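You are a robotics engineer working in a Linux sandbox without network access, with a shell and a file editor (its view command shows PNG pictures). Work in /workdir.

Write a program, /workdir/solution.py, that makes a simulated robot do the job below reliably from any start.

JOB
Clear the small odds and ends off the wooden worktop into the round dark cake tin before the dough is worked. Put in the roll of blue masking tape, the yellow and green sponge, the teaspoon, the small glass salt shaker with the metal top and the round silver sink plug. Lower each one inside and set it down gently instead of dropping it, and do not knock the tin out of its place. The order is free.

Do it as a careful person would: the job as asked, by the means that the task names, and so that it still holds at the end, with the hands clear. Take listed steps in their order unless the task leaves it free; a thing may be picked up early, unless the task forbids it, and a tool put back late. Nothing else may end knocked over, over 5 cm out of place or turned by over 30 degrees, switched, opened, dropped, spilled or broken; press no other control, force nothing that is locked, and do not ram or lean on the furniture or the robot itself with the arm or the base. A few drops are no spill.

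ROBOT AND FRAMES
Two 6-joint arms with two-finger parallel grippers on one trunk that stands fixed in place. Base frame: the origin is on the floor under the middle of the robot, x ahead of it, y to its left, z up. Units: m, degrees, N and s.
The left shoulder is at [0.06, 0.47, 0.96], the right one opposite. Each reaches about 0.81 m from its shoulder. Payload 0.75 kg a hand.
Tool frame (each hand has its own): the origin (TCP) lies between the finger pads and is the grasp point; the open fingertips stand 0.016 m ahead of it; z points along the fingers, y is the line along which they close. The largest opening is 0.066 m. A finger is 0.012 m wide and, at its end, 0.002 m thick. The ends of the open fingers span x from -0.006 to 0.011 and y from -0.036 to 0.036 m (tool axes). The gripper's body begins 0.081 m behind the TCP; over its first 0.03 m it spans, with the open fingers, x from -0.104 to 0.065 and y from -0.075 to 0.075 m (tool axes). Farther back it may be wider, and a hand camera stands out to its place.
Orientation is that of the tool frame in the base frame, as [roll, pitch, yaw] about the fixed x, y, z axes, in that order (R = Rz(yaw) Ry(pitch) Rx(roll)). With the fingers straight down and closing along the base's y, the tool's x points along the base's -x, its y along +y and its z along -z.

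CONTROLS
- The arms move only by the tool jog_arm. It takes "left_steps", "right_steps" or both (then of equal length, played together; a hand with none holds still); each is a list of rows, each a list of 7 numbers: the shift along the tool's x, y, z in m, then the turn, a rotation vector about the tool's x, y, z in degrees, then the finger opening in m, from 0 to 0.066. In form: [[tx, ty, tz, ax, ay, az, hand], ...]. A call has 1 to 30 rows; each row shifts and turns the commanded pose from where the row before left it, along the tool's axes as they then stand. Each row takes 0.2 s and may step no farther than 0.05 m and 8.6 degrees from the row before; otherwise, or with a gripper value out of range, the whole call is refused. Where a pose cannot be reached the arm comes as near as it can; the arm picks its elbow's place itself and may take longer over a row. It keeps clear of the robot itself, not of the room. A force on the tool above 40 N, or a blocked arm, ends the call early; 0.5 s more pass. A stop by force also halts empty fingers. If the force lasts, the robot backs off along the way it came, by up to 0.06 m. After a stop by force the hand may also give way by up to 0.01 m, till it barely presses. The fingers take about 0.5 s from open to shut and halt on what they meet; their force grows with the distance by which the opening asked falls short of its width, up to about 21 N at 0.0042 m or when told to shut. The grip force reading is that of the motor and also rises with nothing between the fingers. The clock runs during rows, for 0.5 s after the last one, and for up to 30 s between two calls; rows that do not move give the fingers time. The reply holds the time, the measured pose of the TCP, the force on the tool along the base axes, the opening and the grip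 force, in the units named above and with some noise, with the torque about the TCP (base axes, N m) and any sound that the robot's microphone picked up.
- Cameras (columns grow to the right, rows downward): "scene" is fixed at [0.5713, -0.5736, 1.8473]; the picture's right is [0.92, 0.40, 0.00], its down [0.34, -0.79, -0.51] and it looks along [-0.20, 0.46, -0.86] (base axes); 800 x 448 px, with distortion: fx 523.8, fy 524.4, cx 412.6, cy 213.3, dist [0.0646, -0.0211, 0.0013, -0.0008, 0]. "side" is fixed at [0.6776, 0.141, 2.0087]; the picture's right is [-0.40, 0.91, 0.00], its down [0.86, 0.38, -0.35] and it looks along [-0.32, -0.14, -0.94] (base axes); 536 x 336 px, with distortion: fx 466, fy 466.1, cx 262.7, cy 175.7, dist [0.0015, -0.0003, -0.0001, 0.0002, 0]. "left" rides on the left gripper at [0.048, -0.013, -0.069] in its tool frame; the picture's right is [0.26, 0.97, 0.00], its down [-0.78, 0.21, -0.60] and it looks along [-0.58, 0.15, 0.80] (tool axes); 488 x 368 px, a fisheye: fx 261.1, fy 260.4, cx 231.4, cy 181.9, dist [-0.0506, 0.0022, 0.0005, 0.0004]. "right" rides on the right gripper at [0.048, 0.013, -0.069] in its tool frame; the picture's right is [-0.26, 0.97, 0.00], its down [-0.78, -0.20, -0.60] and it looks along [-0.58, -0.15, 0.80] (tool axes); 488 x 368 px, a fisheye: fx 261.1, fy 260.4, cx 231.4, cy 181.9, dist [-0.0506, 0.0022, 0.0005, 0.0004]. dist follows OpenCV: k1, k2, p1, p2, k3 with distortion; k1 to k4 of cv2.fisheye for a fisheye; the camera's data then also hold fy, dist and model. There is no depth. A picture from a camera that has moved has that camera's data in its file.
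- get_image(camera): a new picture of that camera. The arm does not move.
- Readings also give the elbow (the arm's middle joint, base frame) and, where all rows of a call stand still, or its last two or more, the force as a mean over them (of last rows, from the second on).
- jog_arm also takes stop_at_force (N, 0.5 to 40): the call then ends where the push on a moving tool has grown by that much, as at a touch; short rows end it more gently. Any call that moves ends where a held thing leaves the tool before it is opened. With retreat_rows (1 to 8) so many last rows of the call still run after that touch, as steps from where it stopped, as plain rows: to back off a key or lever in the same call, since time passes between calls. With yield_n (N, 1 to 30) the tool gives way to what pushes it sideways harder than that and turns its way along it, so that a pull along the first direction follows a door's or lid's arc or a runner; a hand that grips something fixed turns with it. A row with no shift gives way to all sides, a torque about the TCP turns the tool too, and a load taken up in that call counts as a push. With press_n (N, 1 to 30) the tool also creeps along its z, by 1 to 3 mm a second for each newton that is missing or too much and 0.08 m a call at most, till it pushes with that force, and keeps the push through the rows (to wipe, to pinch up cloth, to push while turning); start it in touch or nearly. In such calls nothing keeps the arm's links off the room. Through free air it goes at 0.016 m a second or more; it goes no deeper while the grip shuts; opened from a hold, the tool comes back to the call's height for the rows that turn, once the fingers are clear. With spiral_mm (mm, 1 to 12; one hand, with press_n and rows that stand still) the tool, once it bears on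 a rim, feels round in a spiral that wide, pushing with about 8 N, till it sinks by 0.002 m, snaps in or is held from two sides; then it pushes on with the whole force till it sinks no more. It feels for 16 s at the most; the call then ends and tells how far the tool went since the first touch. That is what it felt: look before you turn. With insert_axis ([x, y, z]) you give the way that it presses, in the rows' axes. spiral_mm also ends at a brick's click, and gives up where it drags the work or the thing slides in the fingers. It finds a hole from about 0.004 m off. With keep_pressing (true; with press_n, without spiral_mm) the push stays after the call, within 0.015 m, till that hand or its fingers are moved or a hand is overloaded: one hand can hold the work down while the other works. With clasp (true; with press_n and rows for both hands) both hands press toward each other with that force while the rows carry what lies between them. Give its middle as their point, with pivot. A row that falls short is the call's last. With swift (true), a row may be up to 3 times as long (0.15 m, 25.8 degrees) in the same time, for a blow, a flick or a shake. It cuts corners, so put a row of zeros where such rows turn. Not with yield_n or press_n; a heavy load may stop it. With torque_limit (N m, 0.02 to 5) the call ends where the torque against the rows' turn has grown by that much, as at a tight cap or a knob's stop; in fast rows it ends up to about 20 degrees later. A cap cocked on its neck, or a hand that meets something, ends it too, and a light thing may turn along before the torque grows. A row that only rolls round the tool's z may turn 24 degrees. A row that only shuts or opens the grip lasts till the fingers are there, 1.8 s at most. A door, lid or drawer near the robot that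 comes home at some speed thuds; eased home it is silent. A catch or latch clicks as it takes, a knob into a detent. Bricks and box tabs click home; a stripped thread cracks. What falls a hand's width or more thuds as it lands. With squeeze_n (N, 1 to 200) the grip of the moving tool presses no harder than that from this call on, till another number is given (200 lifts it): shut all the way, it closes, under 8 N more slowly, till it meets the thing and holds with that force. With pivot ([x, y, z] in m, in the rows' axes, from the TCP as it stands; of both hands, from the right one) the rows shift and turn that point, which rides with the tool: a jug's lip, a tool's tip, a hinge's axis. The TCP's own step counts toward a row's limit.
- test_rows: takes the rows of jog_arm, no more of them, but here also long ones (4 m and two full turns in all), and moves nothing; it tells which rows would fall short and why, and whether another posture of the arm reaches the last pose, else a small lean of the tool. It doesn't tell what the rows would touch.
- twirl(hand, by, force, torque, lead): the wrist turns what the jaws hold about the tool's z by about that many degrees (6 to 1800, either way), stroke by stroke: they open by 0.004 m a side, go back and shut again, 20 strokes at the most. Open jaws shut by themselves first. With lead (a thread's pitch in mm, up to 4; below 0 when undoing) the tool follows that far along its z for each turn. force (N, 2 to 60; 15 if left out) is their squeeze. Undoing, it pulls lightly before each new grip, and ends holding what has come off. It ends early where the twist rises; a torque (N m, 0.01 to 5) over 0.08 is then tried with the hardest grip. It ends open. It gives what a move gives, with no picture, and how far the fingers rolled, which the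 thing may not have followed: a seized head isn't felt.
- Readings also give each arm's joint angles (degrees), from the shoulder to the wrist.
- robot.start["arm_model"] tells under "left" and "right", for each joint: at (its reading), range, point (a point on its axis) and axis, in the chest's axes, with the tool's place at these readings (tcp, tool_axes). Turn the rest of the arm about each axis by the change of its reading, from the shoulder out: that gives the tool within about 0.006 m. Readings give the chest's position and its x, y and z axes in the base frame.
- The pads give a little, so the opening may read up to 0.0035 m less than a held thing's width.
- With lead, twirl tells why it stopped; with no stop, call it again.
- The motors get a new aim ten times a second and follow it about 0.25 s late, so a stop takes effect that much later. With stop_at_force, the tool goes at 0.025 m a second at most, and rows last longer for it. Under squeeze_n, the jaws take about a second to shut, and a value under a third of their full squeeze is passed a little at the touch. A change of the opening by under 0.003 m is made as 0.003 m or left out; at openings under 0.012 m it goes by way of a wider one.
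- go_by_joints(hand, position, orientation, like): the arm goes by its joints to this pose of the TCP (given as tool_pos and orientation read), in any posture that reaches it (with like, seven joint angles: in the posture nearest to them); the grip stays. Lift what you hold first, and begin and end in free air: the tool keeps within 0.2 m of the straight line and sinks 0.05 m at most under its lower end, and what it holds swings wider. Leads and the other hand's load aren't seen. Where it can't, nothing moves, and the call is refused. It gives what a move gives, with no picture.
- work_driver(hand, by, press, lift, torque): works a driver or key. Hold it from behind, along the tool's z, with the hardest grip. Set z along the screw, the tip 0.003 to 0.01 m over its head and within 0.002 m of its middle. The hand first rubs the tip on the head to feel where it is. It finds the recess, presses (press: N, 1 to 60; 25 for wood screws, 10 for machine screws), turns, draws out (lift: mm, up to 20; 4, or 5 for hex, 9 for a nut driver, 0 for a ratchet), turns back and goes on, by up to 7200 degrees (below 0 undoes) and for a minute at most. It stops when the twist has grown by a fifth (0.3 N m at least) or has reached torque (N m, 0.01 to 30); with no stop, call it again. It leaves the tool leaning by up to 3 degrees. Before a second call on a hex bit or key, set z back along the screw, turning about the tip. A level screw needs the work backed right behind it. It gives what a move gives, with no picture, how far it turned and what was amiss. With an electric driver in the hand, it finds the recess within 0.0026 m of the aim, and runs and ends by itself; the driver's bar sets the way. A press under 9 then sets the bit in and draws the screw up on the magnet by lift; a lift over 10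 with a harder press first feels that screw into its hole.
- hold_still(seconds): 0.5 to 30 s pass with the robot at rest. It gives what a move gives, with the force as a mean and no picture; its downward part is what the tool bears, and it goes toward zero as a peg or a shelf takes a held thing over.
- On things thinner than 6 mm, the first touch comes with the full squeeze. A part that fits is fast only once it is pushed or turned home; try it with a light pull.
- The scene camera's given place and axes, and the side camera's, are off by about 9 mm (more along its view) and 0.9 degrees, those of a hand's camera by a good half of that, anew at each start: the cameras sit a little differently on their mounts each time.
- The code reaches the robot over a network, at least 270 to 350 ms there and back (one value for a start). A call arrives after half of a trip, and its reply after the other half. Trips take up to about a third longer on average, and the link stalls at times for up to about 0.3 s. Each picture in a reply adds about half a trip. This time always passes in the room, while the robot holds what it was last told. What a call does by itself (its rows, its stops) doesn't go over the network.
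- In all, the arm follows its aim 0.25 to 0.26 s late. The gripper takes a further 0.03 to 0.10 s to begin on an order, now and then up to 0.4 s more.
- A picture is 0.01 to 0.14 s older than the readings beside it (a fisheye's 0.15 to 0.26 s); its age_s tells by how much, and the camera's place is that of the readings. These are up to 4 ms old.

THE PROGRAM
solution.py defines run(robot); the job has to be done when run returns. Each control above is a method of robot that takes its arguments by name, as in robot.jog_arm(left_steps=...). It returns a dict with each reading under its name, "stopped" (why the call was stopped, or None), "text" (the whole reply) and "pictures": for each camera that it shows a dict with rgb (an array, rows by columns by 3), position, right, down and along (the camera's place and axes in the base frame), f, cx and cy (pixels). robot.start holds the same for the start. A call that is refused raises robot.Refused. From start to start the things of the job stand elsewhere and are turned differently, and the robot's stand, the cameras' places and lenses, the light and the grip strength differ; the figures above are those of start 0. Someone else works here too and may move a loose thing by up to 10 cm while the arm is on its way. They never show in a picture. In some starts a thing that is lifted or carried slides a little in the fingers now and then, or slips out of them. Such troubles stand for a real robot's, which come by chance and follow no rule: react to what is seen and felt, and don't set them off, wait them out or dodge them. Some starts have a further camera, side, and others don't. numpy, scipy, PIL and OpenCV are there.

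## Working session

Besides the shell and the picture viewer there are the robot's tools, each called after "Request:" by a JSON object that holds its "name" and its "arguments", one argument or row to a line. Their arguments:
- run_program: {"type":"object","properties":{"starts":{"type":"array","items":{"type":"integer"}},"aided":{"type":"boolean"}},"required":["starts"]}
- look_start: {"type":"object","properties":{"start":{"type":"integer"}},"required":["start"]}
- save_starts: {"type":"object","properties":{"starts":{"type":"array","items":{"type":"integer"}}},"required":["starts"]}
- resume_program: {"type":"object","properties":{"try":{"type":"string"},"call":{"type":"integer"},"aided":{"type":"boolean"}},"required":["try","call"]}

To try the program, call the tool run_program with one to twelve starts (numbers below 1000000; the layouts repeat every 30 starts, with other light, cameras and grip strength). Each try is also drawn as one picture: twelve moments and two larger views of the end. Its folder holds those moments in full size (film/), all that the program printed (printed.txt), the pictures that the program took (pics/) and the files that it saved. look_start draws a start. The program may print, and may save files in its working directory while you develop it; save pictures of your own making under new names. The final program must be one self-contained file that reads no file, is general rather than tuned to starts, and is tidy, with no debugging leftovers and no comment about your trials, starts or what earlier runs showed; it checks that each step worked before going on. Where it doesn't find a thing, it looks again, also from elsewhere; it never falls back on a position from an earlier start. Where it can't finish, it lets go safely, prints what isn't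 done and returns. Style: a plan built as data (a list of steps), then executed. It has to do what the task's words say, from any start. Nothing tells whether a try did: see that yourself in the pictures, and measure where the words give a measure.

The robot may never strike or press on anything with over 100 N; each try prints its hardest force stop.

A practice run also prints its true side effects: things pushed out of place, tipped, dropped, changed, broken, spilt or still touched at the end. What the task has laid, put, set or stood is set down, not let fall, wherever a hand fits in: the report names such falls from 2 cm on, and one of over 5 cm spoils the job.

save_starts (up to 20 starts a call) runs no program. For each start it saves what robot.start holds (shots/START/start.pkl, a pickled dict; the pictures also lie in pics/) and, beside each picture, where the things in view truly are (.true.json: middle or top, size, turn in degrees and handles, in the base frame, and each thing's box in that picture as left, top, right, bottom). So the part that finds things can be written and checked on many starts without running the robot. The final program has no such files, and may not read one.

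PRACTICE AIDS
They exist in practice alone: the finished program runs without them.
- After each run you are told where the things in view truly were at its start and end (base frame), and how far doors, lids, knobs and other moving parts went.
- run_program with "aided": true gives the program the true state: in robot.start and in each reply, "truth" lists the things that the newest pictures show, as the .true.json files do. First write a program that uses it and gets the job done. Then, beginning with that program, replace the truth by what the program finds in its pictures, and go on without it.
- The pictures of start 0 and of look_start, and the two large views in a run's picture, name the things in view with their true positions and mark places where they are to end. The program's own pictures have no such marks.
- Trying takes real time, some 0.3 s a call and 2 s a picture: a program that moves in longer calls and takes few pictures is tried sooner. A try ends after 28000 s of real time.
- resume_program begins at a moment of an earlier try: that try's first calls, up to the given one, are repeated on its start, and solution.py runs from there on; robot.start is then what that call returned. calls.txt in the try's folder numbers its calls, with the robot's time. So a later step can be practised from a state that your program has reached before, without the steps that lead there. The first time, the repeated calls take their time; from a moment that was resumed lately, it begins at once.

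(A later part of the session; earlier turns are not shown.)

```bash
cd /workdir; cat src/a_shapes.py src/b_arm.py
```

```text
"""Clear the tape, sponge, teaspoon, salt shaker and plug off the worktop into the cake tin.

The things are found by fitting their outlines to the pictures. A plan then gives each one its
place in the tin: plug, sponge and shaker on the floor, spoon and tape on the sponge. Each step
picks one thing up under the eye of the hand camera and lowers it until it touches.

Lengths are in metres and angles in radians. A pose is [x, y, z, yaw] of the middle of a thing's foot.
"""

import copy
from dataclasses import dataclass

import cv2
import numpy as np
from scipy.spatial.transform import Rotation

TABLE = 0.90
TIN_FLOOR = 0.004
TIN_RIM = 0.075
UP = np.array([0.0, 0.0, 1.0])

TIN, MILL = "cake tin", "salt mill"
PLUG, SPONGE, SPOON, TAPE, SHAKER = "plug", "sponge", "teaspoon", "masking tape", "salt shaker"
ORDER = (PLUG, SPONGE, SPOON, TAPE, SHAKER)


class Setback(Exception):
    """A step did not go as planned."""


# ---------------------------------------------------------------- geometry

def turn(axis, angle):
    """Rotation matrices about one coordinate axis."""
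    angle = np.asarray(angle, float)
    i, j = (axis + 1) % 3, (axis + 2) % 3
    matrix = np.zeros(angle.shape + (3, 3))
    matrix[..., axis, axis] = 1
    matrix[..., i, i] = matrix[..., j, j] = np.cos(angle)
    matrix[..., j, i] = np.sin(angle)
    matrix[..., i, j] = -np.sin(angle)
    return matrix


def spin(vector):
    return Rotation.from_rotvec(vector).as_matrix()


def placed(points, pose):
    """Points of a thing, moved to one pose or to each of several."""
    return points @ turn(2, -pose[..., 3]) + pose[..., None, :3]


def apart(a, b):
    return float(np.hypot(a[0] - b[0], a[1] - b[1]))


def circle(radius, z, count=48):
    angle = (np.arange(count) + 0.5) * 2 * np.pi / count
    return np.c_[radius * np.cos(angle), radius * np.sin(angle), np.full(count, z)]


def rounded_box(half_x, half_y, radius, z):
    corners = circle(radius, z, 32)
    return corners + np.sign(corners) * [half_x - radius, half_y - radius, 0]


def mirrored(half):
    """A closed loop from one side of it, given in millimetres."""
    half = np.array(half) / 1000
    return np.vstack([half, half[-2:0:-1] * [1, -1, 1]])


def patch(corner, first, second, step=0.011):
    """Points that cover the parallelogram spanned from a corner by its two neighbours."""
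    corner = np.array(corner)
    a, b = (np.linspace(0, end - corner, int(np.linalg.norm(end - corner) / step) + 2) for end in (first, second))
    return (corner + a[:, None] + b).reshape(-1, 3)


def clearance(points, solids):
    """Least distance of a cloud from upright rings and cylinders: (x, y, middle radius, half width, top)."""
    least = np.ones(points.shape[:-2])
    for x, y, middle, half, top in solids:
        beside = np.abs(np.hypot(points[..., 0] - x, points[..., 1] - y) - middle) - half
        above = points[..., 2] - top
        distance = np.hypot(np.maximum(beside, 0), np.maximum(above, 0)) + np.minimum(np.maximum(beside, above), 0)
        least = np.minimum(least, distance.min(-1))
    return least


# ---------------------------------------------------------------- the things

@dataclass(frozen=True)
class Outline:
    """An edge of a colour: one loop, or the hull of several. With sign -1 the colour lies outside."""
    colour: str
    loops: tuple
    sign: int = 1


@dataclass(frozen=True)
class Shape:
    """How a thing looks and what room it takes. It looks the same after each period of yaw; 0 is round."""
    outlines: tuple
    solids: tuple
    period: float = 0.0
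    least_score: float = 0.12
    least_quality: float = 0.45
    least_share: float = 0.6

    @property
    def height(self):
        return max(solid[4] for solid in self.solids)

    @property
    def skin(self):
        return np.vstack([circle(middle + half, z, 6 + int(300 * (middle + half))) + [x, y, 0]
                          for x, y, middle, half, top in self.solids for z in (0, top)])


@dataclass(frozen=True)
class Grip:
    """Where the pads take a thing (x, y, z, yaw of the hand), how far from the fingertips, and how hard."""
    holds: tuple
    depth: float
    opening: float
    release: float
    widths: tuple
    squeeze: float = 200


SPOON_EDGE = mirrored([(58, 0, 8.2), (54, 6.8, 8), (45, 11, 7.4), (33, 14, 6.7), (22, 11.5, 9), (15, 5.3, 10.5),
                       (10, 1.8, 11.2), (0, 1.3, 11.9), (-7, 1.6, 12.3), (-22, 2.3, 11), (-32, 2.7, 5.6),
                       (-52, 3.4, 2.3), (-74, 4.2, 0.8), (-80, 3.4, 0.6), (-82, 0, 0.5)])

SHAPES = {
    TIN: Shape((Outline("dark", (circle(0.099, 0), circle(0.104, TIN_RIM))),), ((0, 0, 0.101, 0.003, TIN_RIM),),
               least_score=0.04, least_quality=0.55, least_share=0.24),
    MILL: Shape((Outline("brown", (circle(0.026, 0.003), circle(0.0225, 0.07), circle(0.0205, 0.137))),
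                 Outline("metal", (circle(0.0048, 0.175),))), ((0, 0, 0, 0.028, 0.18),),
                least_score=0.22, least_quality=0.35),
    TAPE: Shape((Outline("blue", (circle(0.0555, 0), circle(0.0555, 0.025))),
                 Outline("blue", (circle(0.0415, 0.025),), -1)), ((0, 0, 0.047, 0.009, 0.025),)),
    SPONGE: Shape((Outline("green", tuple(rounded_box(0.0466, 0.0317, 0.008, z) for z in (0.024, 0.03))),),
                  (*((x, 0, 0, 0.032, 0.031) for x in (-0.015, 0.015)),
                   *((x, y, 0, 0.009, 0.031) for x in (-0.038, 0.038) for y in (-0.023, 0.023))), np.pi),
    PLUG: Shape((Outline("metal", (circle(0.0332, 0.005),)),), ((0, 0, 0, 0.034, 0.008), (0, 0, 0, 0.009, 0.027))),
    SHAKER: Shape((Outline("metal", (circle(0.0154, 0.076),)),), ((0, 0, 0, 0.021, 0.088),)),
    SPOON: Shape((Outline("metal", (SPOON_EDGE,)),),
                 ((0.043, 0, 0, 0.015, 0.009), (0.028, 0, 0, 0.015, 0.011), (-0.005, 0, 0, 0.005, 0.014),
                  (-0.03, 0, 0, 0.005, 0.008), (-0.055, 0, 0, 0.005, 0.004), (-0.077, 0, 0, 0.005, 0.003)), 2 * np.pi),
}

GRIPS = {
    PLUG: Grip(((0, 0, 0.021, 0),), 0.006, 0.04, 0.032, (0.008, 0.024)),
    SPONGE: Grip(tuple((x, 0, 0.021, yaw) for x in (0, -0.013, 0.013) for yaw in (0, np.pi)),
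                 0.01, 0.066, 0.066, (0.015, 0.064), 8),
    SPOON: Grip(((-0.012, 0, 0.0105, 0), (-0.012, 0, 0.0105, np.pi)), 0.007, 0.028, 0.018, (0.0005, 0.01)),
    TAPE: Grip(((0, 0.047, 0.016, 0), (0, -0.047, 0.016, 0)), 0.007, 0.04, 0.03, (0.011, 0.024)),
    SHAKER: Grip(((0, 0, 0.069, 0),), 0.012, 0.056, 0.048, (0.025, 0.044)),
}


def solids_of(poses):
    """The room that things take, from their poses by name."""
    return [(*placed(np.array([[x, y, 0]]), pose)[0, :2], middle, half, pose[2] + top)
            for name, pose in poses.items() for x, y, middle, half, top in SHAPES[name].solids]


# ---------------------------------------------------------------- arm and gripper

SHOULDERS = {"left": np.array([0.06, 0.47, 0.96]), "right": np.array([0.06, -0.47, 0.96])}
UPPER_ARM, FOREARM, WRIST = 0.3059, 0.3, 0.1997
LEAST_BEND = np.radians(26)
WIDE_OPEN = 0.066
FINGERTIP = np.array([0.003, 0, 0.016])

HAND_BODY = np.vstack([
    patch((-0.022, -0.075, -0.078), (0.026, -0.075, -0.078), (-0.022, 0.075, -0.078)),
    patch((-0.022, -0.075, -0.11), (0.026, -0.075, -0.11), (-0.022, 0.075, -0.11), 0.03),
    patch((-0.04, -0.04, -0.085), (0.04, -0.04, -0.085), (-0.04, 0.04, -0.085), 0.02),
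    patch((0.04, -0.028, -0.07), (0.065, -0.028, -0.081), (0.04, 0.028, -0.07)),
    patch((-0.04, -0.025, -0.1), (-0.095, -0.025, -0.092), (-0.04, 0.025, -0.1)),
    patch((-0.105, -0.025, -0.1), (-0.115, -0.025, -0.14), (-0.105, 0.025, -0.1), 0.02),
    *(circle(0.045, z, 10) for z in (-0.12, -0.16, -0.2, -0.24))])


def finger_points(opening):
    return FINGERTIP + np.array([[x * (0.005 + 0.25 * back), side * (opening / 2 + y * (0.002 + 0.33 * back)), -back]
                                 for side in (-1, 1) for back in np.linspace(0, 0.08, 9)
                                 for x, y in ((-1, 0), (1, 0), (-1, 1), (0, 1), (1, 1))])


def hand_points(opening):
    return np.vstack([finger_points(opening), HAND_BODY])


def attitude(yaw, lean):
    """Fingers down, closing along a level line, and tipped about that line toward the yaw."""
    return turn(2, yaw) @ turn(1, np.pi - np.asarray(lean))


def joints_for(side, position, rotation, least_bend=0.0):
    """Swing, lift, elbow bend, forearm roll, wrist pitch and wrist roll for a tool pose."""
    wrist = position - WRIST * rotation[..., 2] - SHOULDERS[side]
    distance = np.linalg.norm(wrist, axis=-1)
    swing = np.arctan2(wrist[..., 1], wrist[..., 0])
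    cosine = (distance ** 2 - UPPER_ARM ** 2 - FOREARM ** 2) / (2 * UPPER_ARM * FOREARM)
    bend = np.maximum(np.arccos(np.clip(cosine, -1, 1)), least_bend)
    lift = np.arcsin(wrist[..., 2] / distance) + np.arctan2(FOREARM * np.sin(bend), UPPER_ARM + FOREARM * np.cos(bend))
    rest = turn(1, lift - bend) @ turn(2, -swing) @ rotation @ turn(1, -np.pi / 2)
    return np.stack([swing, lift, bend, np.arctan2(rest[..., 1, 0], -rest[..., 2, 0]),
                     np.arccos(np.clip(rest[..., 0, 0], -1, 1)), np.arctan2(rest[..., 0, 1], rest[..., 0, 2])], -1)


def tool_at(side, joints):
    swing, lift, bend, roll, pitch, twist = np.moveaxis(joints, -1, 0)
    upper = turn(2, swing) @ turn(1, -lift)
    fore = upper @ turn(1, bend)
    tool = fore @ turn(0, roll) @ turn(1, pitch) @ turn(0, twist) @ turn(1, np.pi / 2)
    return SHOULDERS[side] + UPPER_ARM * upper[..., 0] + FOREARM * fore[..., 0] + WRIST * tool[..., 2], tool


def joint_room(joints):
    """How far a posture stays inside the range in which the arm moves freely, counted like a clearance."""
    _, _, bend, roll, pitch, twist = np.moveaxis(np.degrees(joints), -1, 0)
    wrist = np.min([125 - np.abs(roll), pitch - 10, 123 - pitch, 172 - np.abs(twist)], axis=0)
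    return np.minimum(0.0012 * (bend - 24), 0.0025 * wrist)


def joint_play(joints):
    """How far each joint sags from its command, and how far friction lets it trail."""
    level = np.cos(joints[1] - joints[2])
    load = 0.55 * np.cos(joints[1]) + 0.45 * level
    return np.radians([0, 1.8 * load, -0.45 * level, 0, 0, 0]), np.radians([0.17, 0.3 + 1.15 * load, 0.42, 0.15, 0.22, 0.18])
```

```bash
cd /workdir; cat src/c_vision.py src/d_hand.py
```

```text
# ---------------------------------------------------------------- vision

WORKSPACE = ((0.12, 0.72), (-0.72, 0.72))
MAP_STEP = 0.002
WIDE_REACHES = (24, 16, 12, 8, 5, 3, 3)
FINGERS = Shape(tuple(
    Outline("finger", tuple(np.array([[x, side * (WIDE_OPEN / 2 + y), z] for x in span for y in (0, thickness)])
                            for span, thickness, z in (((-0.002, 0.0078), 0.0012, 0.0165),
                                                       ((-0.008, 0.0159), 0.0102, -0.0155))))
    for side in (-1, 1)), ())


class View:
    """A picture with its camera. The camera may truly be tilted a little about the pivot."""

    def __init__(self, picture, origin=None, axes=None, pivot=None, side=None):
        self.picture, self.side = picture, side
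        self.origin = np.array(picture["position"]) if origin is None else origin
        self.axes = np.array([picture[key] for key in ("right", "down", "along")]) if axes is None else axes
        self.pivot = self.origin if pivot is None else pivot
        rows, columns = np.indices(picture["rgb"].shape[:2])
        lens = 1.03 * picture["f"] if picture["model"] == "fisheye" else np.inf
        self.hidden = (np.hypot(columns - picture["cx"], rows - picture["cy"]) > lens).astype(np.uint8)
        self.maps = {}

    def project(self, points, tilt=(0, 0, 0)):
        picture, k = self.picture, self.picture["dist"]
        x, y, z = np.moveaxis(((points - self.pivot) @ spin(tilt) + self.pivot - self.origin) @ self.axes.T, -1, 0)
        if picture["model"] == "fisheye":
            radius = np.hypot(x, y) + 1e-9
            angle = np.arctan2(radius, z)
            scale = angle * np.polyval([*k[::-1], 1], angle ** 2) / radius
            x, y = x * scale, y * scale
        else:
            x, y = x / z, y / z
            square = x * x + y * y
            scale = np.polyval([k[4], k[1], k[0], 1], square) + 2 * (k[2] * y + k[3] * x)
            x, y = x * scale + k[3] * square, y * scale + k[2] * square
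        return np.stack([x * picture["f"] + picture["cx"], y * picture["fy"] + picture["cy"]], -1)

    def without(self, points, tilt=(0, 0, 0)):
        """The same view, less what a convex body covers."""
        view = copy.copy(self)
        hull = cv2.convexHull(np.round(self.project(points, tilt)).astype(np.int32))
        view.hidden = cv2.polylines(cv2.fillConvexPoly(self.hidden.copy(), hull, 1), [hull], True, 1, 4)
        view.maps = {}
        return view

    def evidence(self, colour):
        """How much each pixel has a colour, from 0 to 1, judged against the wood; NaN where hidden."""
        if colour not in self.maps:
            red, green, blue = cv2.split(cv2.GaussianBlur(self.picture["rgb"].astype(np.float32), (0, 0), 0.7))
            warmth = (red - blue) / (red + blue + 20)
            wood = (warmth > 0.15) & (red > 80)
            wood_warmth, wood_red = (np.median(warmth[wood]), np.median(red[wood])) if wood.any() else (0.3, 170)
            other = np.maximum(red, blue)
            value = {
                "blue": lambda: (-warmth - 0.05) / 0.2,
                "green": lambda: (green - other) / (green + other + 20) / 0.12,
                "metal": lambda: (wood_warmth - warmth - 0.05) / 0.2,
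                "dark": lambda: np.log(0.8 * wood_red / (red + 5)) / 0.8,
                "brown": lambda: np.minimum((warmth - wood_warmth + 0.35 * np.log(wood_red / (red + 5))) / 0.2,
                                            (warmth - wood_warmth + 0.1) / 0.1),
                "finger": lambda: 1.2 - red / 150,
            }[colour]()
            self.maps[colour] = np.where(self.hidden, np.nan, np.clip(value, 0, 1)).astype(np.float32)
        return self.maps[colour]

    def sample(self, colour, pixels):
        return cv2.remap(self.evidence(colour), pixels.astype(np.float32), None, cv2.INTER_LINEAR, borderValue=np.nan)


@dataclass
class Sighting:
    """A fitted pose with the camera's tilt, and the shares met of the outline in sight and of the whole outline."""
    pose: np.ndarray
    tilt: np.ndarray
    quality: float
    share: float


def pixels_of(view, points, state):
    return view.project(placed(points, state), state[4:])


def trace(view, outline, state, count=64):
    """Evenly spread points of an outline as the camera sees it, with outward normals in the picture."""
    points = np.vstack(outline.loops)
    pixels = pixels_of(view, points, state)
    if len(outline.loops) == 1:
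        order = np.arange(len(points))[::-1]
    else:
        order = cv2.convexHull(pixels.astype(np.float32), returnPoints=False)[:, 0]
    order = np.r_[order, order[0]]
    run = np.r_[0, np.cumsum(np.linalg.norm(np.diff(pixels[order], axis=0), axis=1))]
    along = (np.arange(count) + 0.5) / count * run[-1] + np.array([[-1], [0], [1]])
    before, middle, after = np.stack([np.interp(along % run[-1], run, axis) for axis in points[order].T], -1)
    tangent = pixels_of(view, after, state) - pixels_of(view, before, state)
    return middle, tangent[:, ::-1] * [1, -1] / (np.linalg.norm(tangent, axis=1, keepdims=True) + 1e-9)


def match_edges(view, outline, state, reach):
    """Look for the colour's edge across the outline, up to so many pixels to either side."""
    points, normals = trace(view, outline, state)
    pixels = pixels_of(view, points, state)
    offsets = np.arange(-reach - 2, reach + 2.1, 0.5)
    profile = outline.sign * view.sample(outline.colour, pixels[:, None] + offsets[:, None] * normals[:, None])
    drop = np.lib.stride_tricks.sliding_window_view(profile, 9, axis=1) @ np.array([1, 1, 1, 1, 0, -1, -1, -1, -1]) / 4
    offsets = offsets[4:-4]
    seen = np.isfinite(drop[:, len(offsets) // 2])
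    drop = np.nan_to_num(drop)
    best = np.argmax(drop * (1 - 0.3 * (offsets / reach) ** 2), axis=1)[:, None]
    peak = np.take_along_axis(drop, best, 1)
    weight = np.maximum(drop - 0.6 * peak, 0) * (np.abs(offsets - offsets[best]) <= 2) + 1e-9 * (offsets == 0)
    edge = (pixels * normals).sum(1) + weight @ offsets / weight.sum(1)
    return view, points, normals, edge, np.clip((peak[:, 0] - 0.15) / 0.3, 0, 1), seen


def fit(views, shape, prior, spread, reaches, start=None):
    """Fit a pose and the camera's tilt (seven numbers) to the edges in the views."""
    state = np.array(prior if start is None else start, float)
    stiffness = np.maximum(spread, 1e-6) ** -2.0
    for reach in reaches:
        matches = [match_edges(view, outline, state, reach) for view in views for outline in shape.outlines]
        misses = [np.concatenate([(pixels_of(view, points, state + nudge) * normals).sum(1) - edge
                                  for view, points, normals, edge, _, _ in matches])
                  for nudge in 1e-4 * np.eye(8, 7, -1)]
        miss, slope = misses[0], (np.array(misses[1:]) - misses[0]).T / 1e-4
        strength, seen = (np.concatenate([match[i] for match in matches]) for i in (4, 5))
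        step = np.zeros(7)
        for scale in (reach, reach / 2, reach / 3, reach / 3):
            weight = 2 * strength / reach ** 2 / (1 + ((miss + slope @ step) / scale) ** 2) ** 2
            step = np.linalg.solve(slope.T * weight @ slope + np.diag(stiffness),
                                   stiffness * (prior - state) - slope.T @ (weight * miss))
        state += step
    met = (strength * (np.abs(miss + slope @ step) < 1.5)).reshape(len(views), -1).sum(1)
    in_sight = np.maximum(seen.reshape(len(views), -1).sum(1), shape.least_share * len(seen) / len(views))
    return Sighting(state[:4], state[4:], float((met / in_sight).min()), float(met.sum() / len(seen)))


def contrast_map(view, outline, points, tilt):
    """How a colour stands out from its surroundings on a plane. Broad patches of it are background."""
    pixels = view.project(points, tilt)
    value = view.sample(outline.colour, pixels)
    seen, value = np.isfinite(value), np.nan_to_num(value)
    if outline.colour == "metal":
        width = int((np.ptp(outline.loops[0][:, 1]) + 0.02) / MAP_STEP) | 1
        broad = cv2.morphologyEx(((value > 0.25) | ~seen).astype(np.uint8), cv2.MORPH_OPEN,
                                 cv2.getStructuringElement(cv2.MORPH_ELLIPSE, (width, width)))
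        coloured = (view.sample("blue", pixels) > 0.6) | (view.sample("green", pixels) > 0.6)
        seen &= cv2.dilate(broad | cv2.medianBlur(coloured.astype(np.uint8), 3), np.ones((5, 5))) == 0
    seen = seen.astype(np.float32)
    surround = cv2.GaussianBlur(value * seen, (0, 0), 5) / (cv2.GaussianBlur(seen, (0, 0), 5) + 1e-6)
    return outline.sign * (value - surround) * seen


def search(view, shape, region, level, tilt, count=3):
    """The best places for a shape that stands at a level, by correlation on maps of its loops' planes."""
    xs, ys = (np.arange(low - 0.1, high + 0.1, MAP_STEP) for low, high in region)
    grid = np.stack([*np.meshgrid(xs, ys, indexing="ij"), np.zeros((len(xs), len(ys)))], -1)
    layers = [(loop, contrast_map(view, outline, grid + (level + loop[:, 2].mean()) * UP, tilt))
              for outline in shape.outlines for loop in outline.loops]
    yaws = np.arange(0, shape.period or 0.1, np.radians(7.5))
    scores = np.zeros((len(yaws), len(xs), len(ys)), np.float32)
    for score, yaw in zip(scores, yaws):
        for loop, contrast in layers:
            corners = (loop @ turn(2, -yaw))[:, 1::-1] / MAP_STEP
            half = int(np.abs(corners).max()) + 12
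            fine = cv2.fillPoly(np.zeros((8 * half + 4,) * 2, np.float32), [np.round(4 * (corners + half) + 1.5).astype(np.int32)], 1)
            mask = cv2.resize(fine, None, fx=0.25, fy=0.25, interpolation=cv2.INTER_AREA)
            ideal = (mask * (mask - cv2.GaussianBlur(mask, (0, 0), 5))).sum()
            score += cv2.filter2D(contrast, -1, mask / ideal / len(layers), borderType=cv2.BORDER_CONSTANT)
    best, turned = scores.max(0), scores.argmax(0)
    margin = round(0.1 / MAP_STEP)
    peaks = (best == cv2.dilate(best, np.ones((15, 15)))) & np.pad(np.ones(np.subtract(best.shape, 2 * margin), bool), margin)
    ranked = sorted(zip(*np.nonzero(peaks)), key=lambda cell: -best[cell])[:count]
    return [(float(best[i, j]), np.array([xs[i], ys[j], level, yaws[turned[i, j]]])) for i, j in ranked]


def find(view, name, region, tilt, doubt, level=TABLE, guess=None):
    """The best sighting of a thing within a region, or None. Doubt is how unsure the camera's tilt is."""
    shape = SHAPES[name]
    spread = np.array([0.01, 0.01, 0.004, 0.15 * bool(shape.period), doubt, doubt, doubt / 2])
    sightings = [fit([view], shape, np.r_[pose, tilt], spread, (9, 6, 4, 3, 3))
                 for score, pose in search(view, shape, region, level, tilt) if score > shape.least_score]
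    if guess is not None:
        sightings.append(fit([view], shape, np.r_[guess, tilt], spread, WIDE_REACHES))
    return max((s for s in sightings if s.quality > shape.least_quality), key=lambda s: s.share, default=None)


def around(pose, distance):
    return [(middle - distance, middle + distance) for middle in pose[:2]]


def calibrate(picture, origin, axes):
    """The hand camera's true place and axes in the tool frame, from the outline of the open fingers."""
    view = View(picture, origin, axes)
    spread = np.array([0.005, 0.005, 0.006, 0, 0.01, 0.01, 0.01])
    found = max((fit([view], FINGERS, np.zeros(7), spread, (16, 12, 8, 5, 3, 3, 3), [x, y, z, 0, 0, 0, 0])
                 for x in (-0.005, 0.005) for y in (-0.004, 0.004) for z in (-0.006, 0.006)),
                key=lambda sighting: sighting.quality)
    return origin - found.pose[:3], axes @ spin(found.tilt).T, found.quality


# ---------------------------------------------------------------- moving a hand

def paced(side, path, speed):
    """Resample a joint path into rows that start and end softly; speed is in metres a row."""
    positions, _ = tool_at(side, path)
    cost = np.maximum(np.linalg.norm(np.diff(positions, axis=0), axis=1) / speed,
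                      np.abs(np.diff(path, axis=0)).max(1) / 0.13)
    run = np.r_[0, np.cumsum(cost + 1e-9)]
    count = int(1.3 * run[-1]) + 1
    share = np.arange(1, count + 1) / count
    share -= 0.6 * np.sin(2 * np.pi * share) / (2 * np.pi)
    return np.stack([np.interp(share * run[-1], run, joint) for joint in path.T], -1)


def straight(side, start, end):
    """The joint path of a straight line between two tool poses."""
    share = np.linspace(0, 1, 16)[:, None]
    swing = Rotation.from_matrix(start[1].T @ end[1]).as_rotvec()
    return joints_for(side, start[0] + share * (end[0] - start[0]), start[1] @ spin(share * swing), LEAST_BEND)


class Hand:
    """One arm with its gripper and camera. Poses asked of it are true ones: its known tilt is taken out."""

    def __init__(self, robot, side):
        self.robot, self.side = robot, side
        self.read(robot.start)
        self.aim = self.joints + joint_play(self.joints)[0]
        self.opening = WIDE_OPEN
        self.tilt = np.zeros(3)
        self.aligned = False
        self.load = None
        self.brightest = None
        self.mount = None
        self.calibrations = 0

    def read(self, reply):
        self.position = np.array(reply[f"{self.side}_tool_pos"])
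        self.rotation = Rotation.from_euler("xyz", reply[f"{self.side}_orientation"], degrees=True).as_matrix()
        self.joints = joints_for(self.side, self.position, self.rotation)
        self.width = reply[f"{self.side}_gripper_width"]
        self.stopped = reply["stopped"]

    @property
    def pose(self):
        return self.position, spin(self.tilt) @ self.rotation

    def send(self, rows, **options):
        for first in range(0, len(rows), 30):
            steps = np.array(rows[first:first + 30], float).tolist()
            self.read(self.robot.jog_arm(**{f"{self.side}_steps": steps}, **options))
            if self.stopped:
                break

    def follow(self, path, **options):
        """Lead the joints through a path, commanding ahead by their sag and friction."""
        rows, joints, aim = [], self.joints, self.aim
        position, rotation = tool_at(self.side, aim)
        for goal in path:
            sag, friction = joint_play(goal)
            lead = np.clip(aim - joints - sag + friction * (goal - joints) / np.radians(0.03), -friction, friction)
            joints, aim = goal, goal + sag + lead
            next_position, next_rotation = tool_at(self.side, aim)
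            shift = rotation.T @ (next_position - position)
            swing = Rotation.from_matrix(rotation.T @ next_rotation).as_rotvec()
            count = int(max(np.linalg.norm(shift) / 0.049, np.linalg.norm(swing) / 0.148)) + 1
            rows += [[*spin(-swing * i / count) @ shift / count, *np.degrees(swing / count), self.opening]
                     for i in range(count)]
            position, rotation = next_position, next_rotation
        self.send(rows + [[0] * 6 + [self.opening]], **options)
        self.aim = aim + self.joints - joints

    def run_path(self, path, tolerance):
        self.follow(path)
        short = np.linalg.norm(tool_at(self.side, path[-1])[0] - self.position)
        if self.stopped or short > tolerance:
            raise Setback(f"the {self.side} hand ended {short * 1000:.0f} mm short ({self.stopped or 'held up'})")

    def move(self, position, rotation=None, speed=0.015, tolerance=0.02):
        """Go in a straight line."""
        rotation = self.rotation if rotation is None else spin(-self.tilt) @ rotation
        path = straight(self.side, (self.position, self.rotation), (position, rotation))
        self.run_path(paced(self.side, path, speed), tolerance)

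    def settle(self, position, rotation, within):
        """Go in a straight line and take out what is left of the error."""
        for _ in range(3):
            self.move(position, rotation)
            if np.linalg.norm(self.position - position) < within:
                break

    def room(self, positions, rotations, solids):
        """Clearance of the hand and its load from the things and the worktop at true poses."""
        cloud = hand_points(max(self.opening, self.width))
        if self.load is not None:
            cloud = np.vstack([cloud, self.load])
        points = positions[..., None, :] + cloud @ np.swapaxes(rotations, -1, -2)
        return np.minimum(clearance(points, solids), points[..., 2].min(-1) - TABLE)

    def travel(self, position, rotation, solids, margin):
        """Go to a pose by the lowest way that keeps a margin: straight up, across by the joints, straight down."""
        start, end = (self.position, self.rotation), (position, spin(-self.tilt) @ rotation)
        for height in np.arange(min(start[0][2], position[2]), 1.25, 0.01):
            tops = [(np.r_[at[:2], max(at[2], height)], turned) for at, turned in (start, end)]
            across = np.linspace(*(joints_for(self.side, *top, LEAST_BEND) for top in tops), 40)
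            across[:, 4] = np.minimum(across[:, 4], np.radians(122))
            positions, rotations = tool_at(self.side, across)
            if self.room(positions, spin(self.tilt) @ rotations, solids).min() >= margin:
                legs = (straight(self.side, start, tops[0]), across, straight(self.side, tops[1], end))
                speed = 0.035 if self.load is None else 0.025
                return self.run_path(np.vstack([paced(self.side, leg, speed) for leg in legs]), 0.03)
        raise Setback(f"no clear way for the {self.side} hand")

    def lower(self, goal, expected):
        """Sink toward a point until something is touched. Friction feels like a touch, so an unlikely one is retried."""
        for _ in range(8):
            height = self.position[2]
            path = straight(self.side, (self.position, self.rotation), (goal, self.rotation))
            self.follow(paced(self.side, path, 0.004), stop_at_force=3)
            if not self.stopped or self.position[2] < expected + 0.002 or height - self.position[2] < 0.001:
                break
        return bool(self.stopped)

    def set_opening(self, opening, step=WIDE_OPEN, **options):
        """Move the fingers, gently if the step is small."""
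        widths = np.linspace(self.width, opening, int(abs(opening - self.width) / step) + 2)[1:]
        self.opening = opening
        self.send([[0] * 6 + [width] for width in np.clip([*widths, opening], 0, WIDE_OPEN)], **options)

    def look(self):
        """A view from the hand's camera, with the fingers and the load left out."""
        picture = self.robot.get_image(camera=self.side)["pictures"][self.side]
        if self.mount is None or (self.width > WIDE_OPEN - 0.001 and self.calibrations < 4):
            self.brightest = picture["rgb"] if self.brightest is None else np.maximum(self.brightest, picture["rgb"])
            nominal = View(picture)
            *self.mount, quality = calibrate({**picture, "rgb": self.brightest},
                                             self.rotation.T @ (nominal.origin - self.position), nominal.axes @ self.rotation)
            self.calibrations += quality > 0.5
        origin, axes = self.position + self.rotation @ self.mount[0], self.mount[1] @ self.rotation.T
        view = View(picture, origin, axes, self.position, self.side)
        for body in [*np.split(finger_points(self.width), 2), *([] if self.load is None else [self.load])]:
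            view = view.without(self.position + body @ self.rotation.T)
        return view
```

```bash
cd /workdir; cat src/e_plan.py
```

```text
# ---------------------------------------------------------------- planning

LEANS = np.radians(np.arange(-50, 51, 5))
ALL_YAWS = np.radians(np.arange(0, 360, 15))
REGRASP_COST = 0.15
HOPELESS = 2.0
TIN_INSIDE = 0.098
TIN_SPOTS = np.mgrid[-7:8, -7:8].reshape(2, -1).T / 100
SUPPORTS = {PLUG: TIN, SPONGE: TIN, SPOON: SPONGE, TAPE: SPONGE, SHAKER: TIN}
LEVELS = {PLUG: TIN_FLOOR, SPONGE: TIN_FLOOR, SPOON: TIN_FLOOR + 0.031, TAPE: TIN_FLOOR + 0.037, SHAKER: TIN_FLOOR}


@dataclass(frozen=True)
class Step:
    """Take a thing from one pose to another with one grip. The goal lies in the tin if the tin's pose is given."""
    name: str
    side: str
    hold: tuple
    lean: float
    source: np.ndarray
    goal: np.ndarray
    tin: np.ndarray = None


def risk(margin):
    """The cost of a clearance: 1 at a touch, and next to nothing from two centimetres on."""
    return np.exp(-np.maximum(margin, -0.04) / 0.004)


def tall(solids):
    return [solid for solid in solids if solid[4] > TABLE + 0.05]


def grasp_pose(name, pose, hold, lean):
    rotation = attitude(pose[..., 3] + hold[3], lean)
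    pads = placed(np.array([hold[:3]]), pose)[..., 0, :]
    return pads - rotation @ (FINGERTIP - GRIPS[name].depth * UP), rotation


def way_in(rotation):
    """The line, one metre high, by which a grasp is neared: upright, or along the fingers to keep the thing in view."""
    along = rotation[..., 2] / rotation[..., 2:, 2]
    return np.where(rotation[..., 2:, 0] < 0, along, UP)


def turned(poses, yaws):
    """Each pose with each of some yaws added."""
    return (np.reshape(poses, (-1, 1, 4)) + np.outer(yaws, [0, 0, 0, 1])).reshape(-1, 4)


def look_alikes(name, poses):
    """The poses at which a thing lies just as it does at the given ones."""
    period = SHAPES[name].period
    return turned(poses, np.arange(0, 6, period) if period else ALL_YAWS)


def grasp_room(side, name, poses, hold, lean, solids, picking):
    """Clearance of the hand (-1 out of reach) and its wrist roll, for each pose of a thing."""
    position, rotation = grasp_pose(name, poses, hold, lean)
    rise = 0.04 * way_in(rotation) if picking else (TABLE + TIN_RIM + 0.012 - poses[:, 2:3]) * UP
    joints = joints_for(side, position, rotation)
    room = np.minimum(joint_room(joints), joint_room(joints_for(side, position + rise, rotation)))
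    free = room > 0
    cloud = hand_points(GRIPS[name].opening if picking else GRIPS[name].release)
    points = position[free, None] + cloud @ np.swapaxes(rotation[free], 1, 2)
    rooms = [room[free], clearance(points, solids), points[:, -len(HAND_BODY):, 2].min(1) - TABLE - 0.005]
    if picking:
        rooms.append(clearance(points + rise[free, None], tall(solids)))
    room[free], room[~free] = np.min(rooms, axis=0), -1
    return room, joints[:, 5]


def grasps_of(name):
    return [(side, hold, lean) for side in SHOULDERS for hold in GRIPS[name].holds for lean in LEANS]


def grasp_costs(name, poses, solids, picking):
    """Cost and wrist roll of each way to grasp a thing (rows) at each of some poses (columns)."""
    rooms, twists = zip(*(grasp_room(side, name, poses, hold, lean, solids, picking) for side, hold, lean in grasps_of(name)))
    return risk(np.array(rooms)) + [[0.02 * (lean + 0.15) ** 2] for _, _, lean in grasps_of(name)], np.array(twists)


def best_step(name, source, goal, solids, tin=None):
    """The step with most room at both ends, little lean and little turning of the wrist."""
    sources, goals = look_alikes(name, source), look_alikes(name, goal)
    pick, pick_twist = grasp_costs(name, sources, solids, True)
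    put, put_twist = grasp_costs(name, goals, solids, True) if tin is None else grasp_costs(name, goals, tall(solids), False)
    cost = pick[:, :, None] + put[:, None] + 0.003 * np.abs(pick_twist[:, :, None] - put_twist[:, None])
    grasp, start, end = np.unravel_index(np.argmin(cost), cost.shape)
    return Step(name, *grasps_of(name)[grasp], sources[start], goals[end], tin)


def footprint(name, poses):
    """The middles and radii of the discs that a thing covers at each of some poses."""
    solids = np.array(SHAPES[name].solids, float)
    return placed(solids[:, :3] * [1, 1, 0], poses)[..., :2], solids[:, 2] + solids[:, 3]


def pair_costs(name, poses, other, other_poses):
    """The cost of each pair of poses of two things in the tin: one rests on the other, or keeps away from it."""
    if SUPPORTS[other] == name:
        return risk(0.026 - np.linalg.norm(poses[:, None, :2] - other_poses[:, :2], axis=-1))
    (middles, radii), (other_middles, other_radii) = footprint(name, poses), footprint(other, other_poses)
    distances = np.linalg.norm(middles[:, None, :, None] - other_middles[:, None], axis=-1)
    return risk((distances - radii[:, None] - other_radii).min((2, 3)))


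def stopovers(name, solids, tin, worktop):
    """Poses on the worktop near the tin at which a thing can be put down for another grip, and their costs."""
    (low_x, low_y), (high_x, high_y) = worktop
    places = np.mgrid[low_x + 0.035:high_x:0.035, low_y:high_y:0.04, TABLE:TABLE + 1, 0:1].reshape(4, -1).T
    places = places[np.abs(np.linalg.norm(places[:, :2] - tin[:2], axis=1) - 0.21) < 0.07]
    stops = turned(places, ALL_YAWS[::2])
    skins = placed(SHAPES[name].skin, stops)
    on_worktop = ((skins[..., :2] > worktop[0]) & (skins[..., :2] < worktop[1])).all((1, 2))
    gaps = clearance(skins, solids)
    return stops[on_worktop & (gaps > 0.015)], risk(gaps[on_worktop & (gaps > 0.015)] - 0.008)


class Options:
    """The poses in the tin that a thing can be given, what each costs, and the steps that take it there."""

    def __init__(self, name, poses, packed, worktop):
        self.name, self.tin = name, poses[TIN]
        self.source = None if name in packed else poses.get(name)
        if name in packed:
            self.spots, self.costs = poses[name][None], np.zeros(1)
            return
        gone = set(ORDER[:ORDER.index(name) + 1]) - packed
        self.solids = solids_of({other: pose for other, pose in poses.items() if other not in gone})
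        self.spots, self.costs = self.spots_in_tin()
        put = grasp_costs(name, look_alikes(name, self.spots), tall(self.solids), False)[0]
        put = put.reshape(len(put), len(self.spots), -1).min(2)
        self.stops, fetch = ([None], np.zeros((len(put), 1))) if self.source is None else self.ways_to_fetch(worktop)
        total = fetch.min(1, keepdims=True) + put
        self.costs += total.min(0)
        self.ways = fetch.argmin(1)[total.argmin(0)]

    def spots_in_tin(self):
        period = SHAPES[self.name].period
        spots = np.c_[TIN_SPOTS + self.tin[:2], np.tile([self.tin[2] + LEVELS[self.name], 0], (len(TIN_SPOTS), 1))]
        spots = turned(spots, ALL_YAWS[ALL_YAWS < period - 0.01] if period else [0])
        middles, radii = footprint(self.name, spots)
        wall = TIN_INSIDE - (np.linalg.norm(middles - self.tin[:2], axis=-1) + radii).max(1)
        return spots[wall > 0.006], risk(wall[wall > 0.006])

    def ways_to_fetch(self, worktop):
        """The cost of getting the thing into each grasp (rows), directly or by way of each stopover (columns)."""
        direct = grasp_costs(self.name, look_alikes(self.name, self.source), self.solids, True)[0].min(1, keepdims=True)
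        stops, stop_costs = stopovers(self.name, self.solids, self.tin, worktop)
        at_stop = grasp_costs(self.name, stops, self.solids, True)[0]
        there = (direct + at_stop).min(0)
        if not SHAPES[self.name].period:
            there = np.where((stops[:, None, :2] == stops[:, :2]).all(2), there, np.inf).min(1, initial=np.inf)
        return [None, *stops], np.c_[direct, REGRASP_COST + stop_costs + there + at_stop]

    def steps(self, index):
        if self.source is None or self.costs[index] > HOPELESS:
            return []
        stop = self.stops[self.ways[index]]
        if stop is None:
            return [best_step(self.name, self.source, self.spots[index], self.solids, self.tin)]
        return [best_step(self.name, self.source, stop, self.solids),
                best_step(self.name, stop, self.spots[index], self.solids, self.tin)]


def make_plan(poses, packed, worktop):
    """The steps that are left, for the arrangement in the tin that leaves most room for things and hands.

    Once the sponge and the shaker have their places, those of the other three do not depend on each other.
    """
    options = {name: Options(name, poses, packed, worktop) for name in ORDER}
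    pairs = {(name, other): pair_costs(name, options[name].spots, other, options[other].spots)
             for name in (SPONGE, SHAKER) for other in ORDER if other not in (name, SPONGE)}
    others = (PLUG, SPOON, TAPE)

    def costs_of(name, sponge):
        return options[name].costs + pairs[SPONGE, name][sponge] + pairs[SHAKER, name]

    total = options[SPONGE].costs[:, None] + options[SHAKER].costs + pairs[SPONGE, SHAKER]
    total += [sum(costs_of(name, sponge).min(1) for name in others) for sponge in range(len(total))]
    chosen = dict(zip((SPONGE, SHAKER), np.unravel_index(np.argmin(total), total.shape)))
    chosen.update({name: np.argmin(costs_of(name, chosen[SPONGE])[chosen[SHAKER]]) for name in others})
    return [step for name in ORDER for step in options[name].steps(chosen[name])]
```

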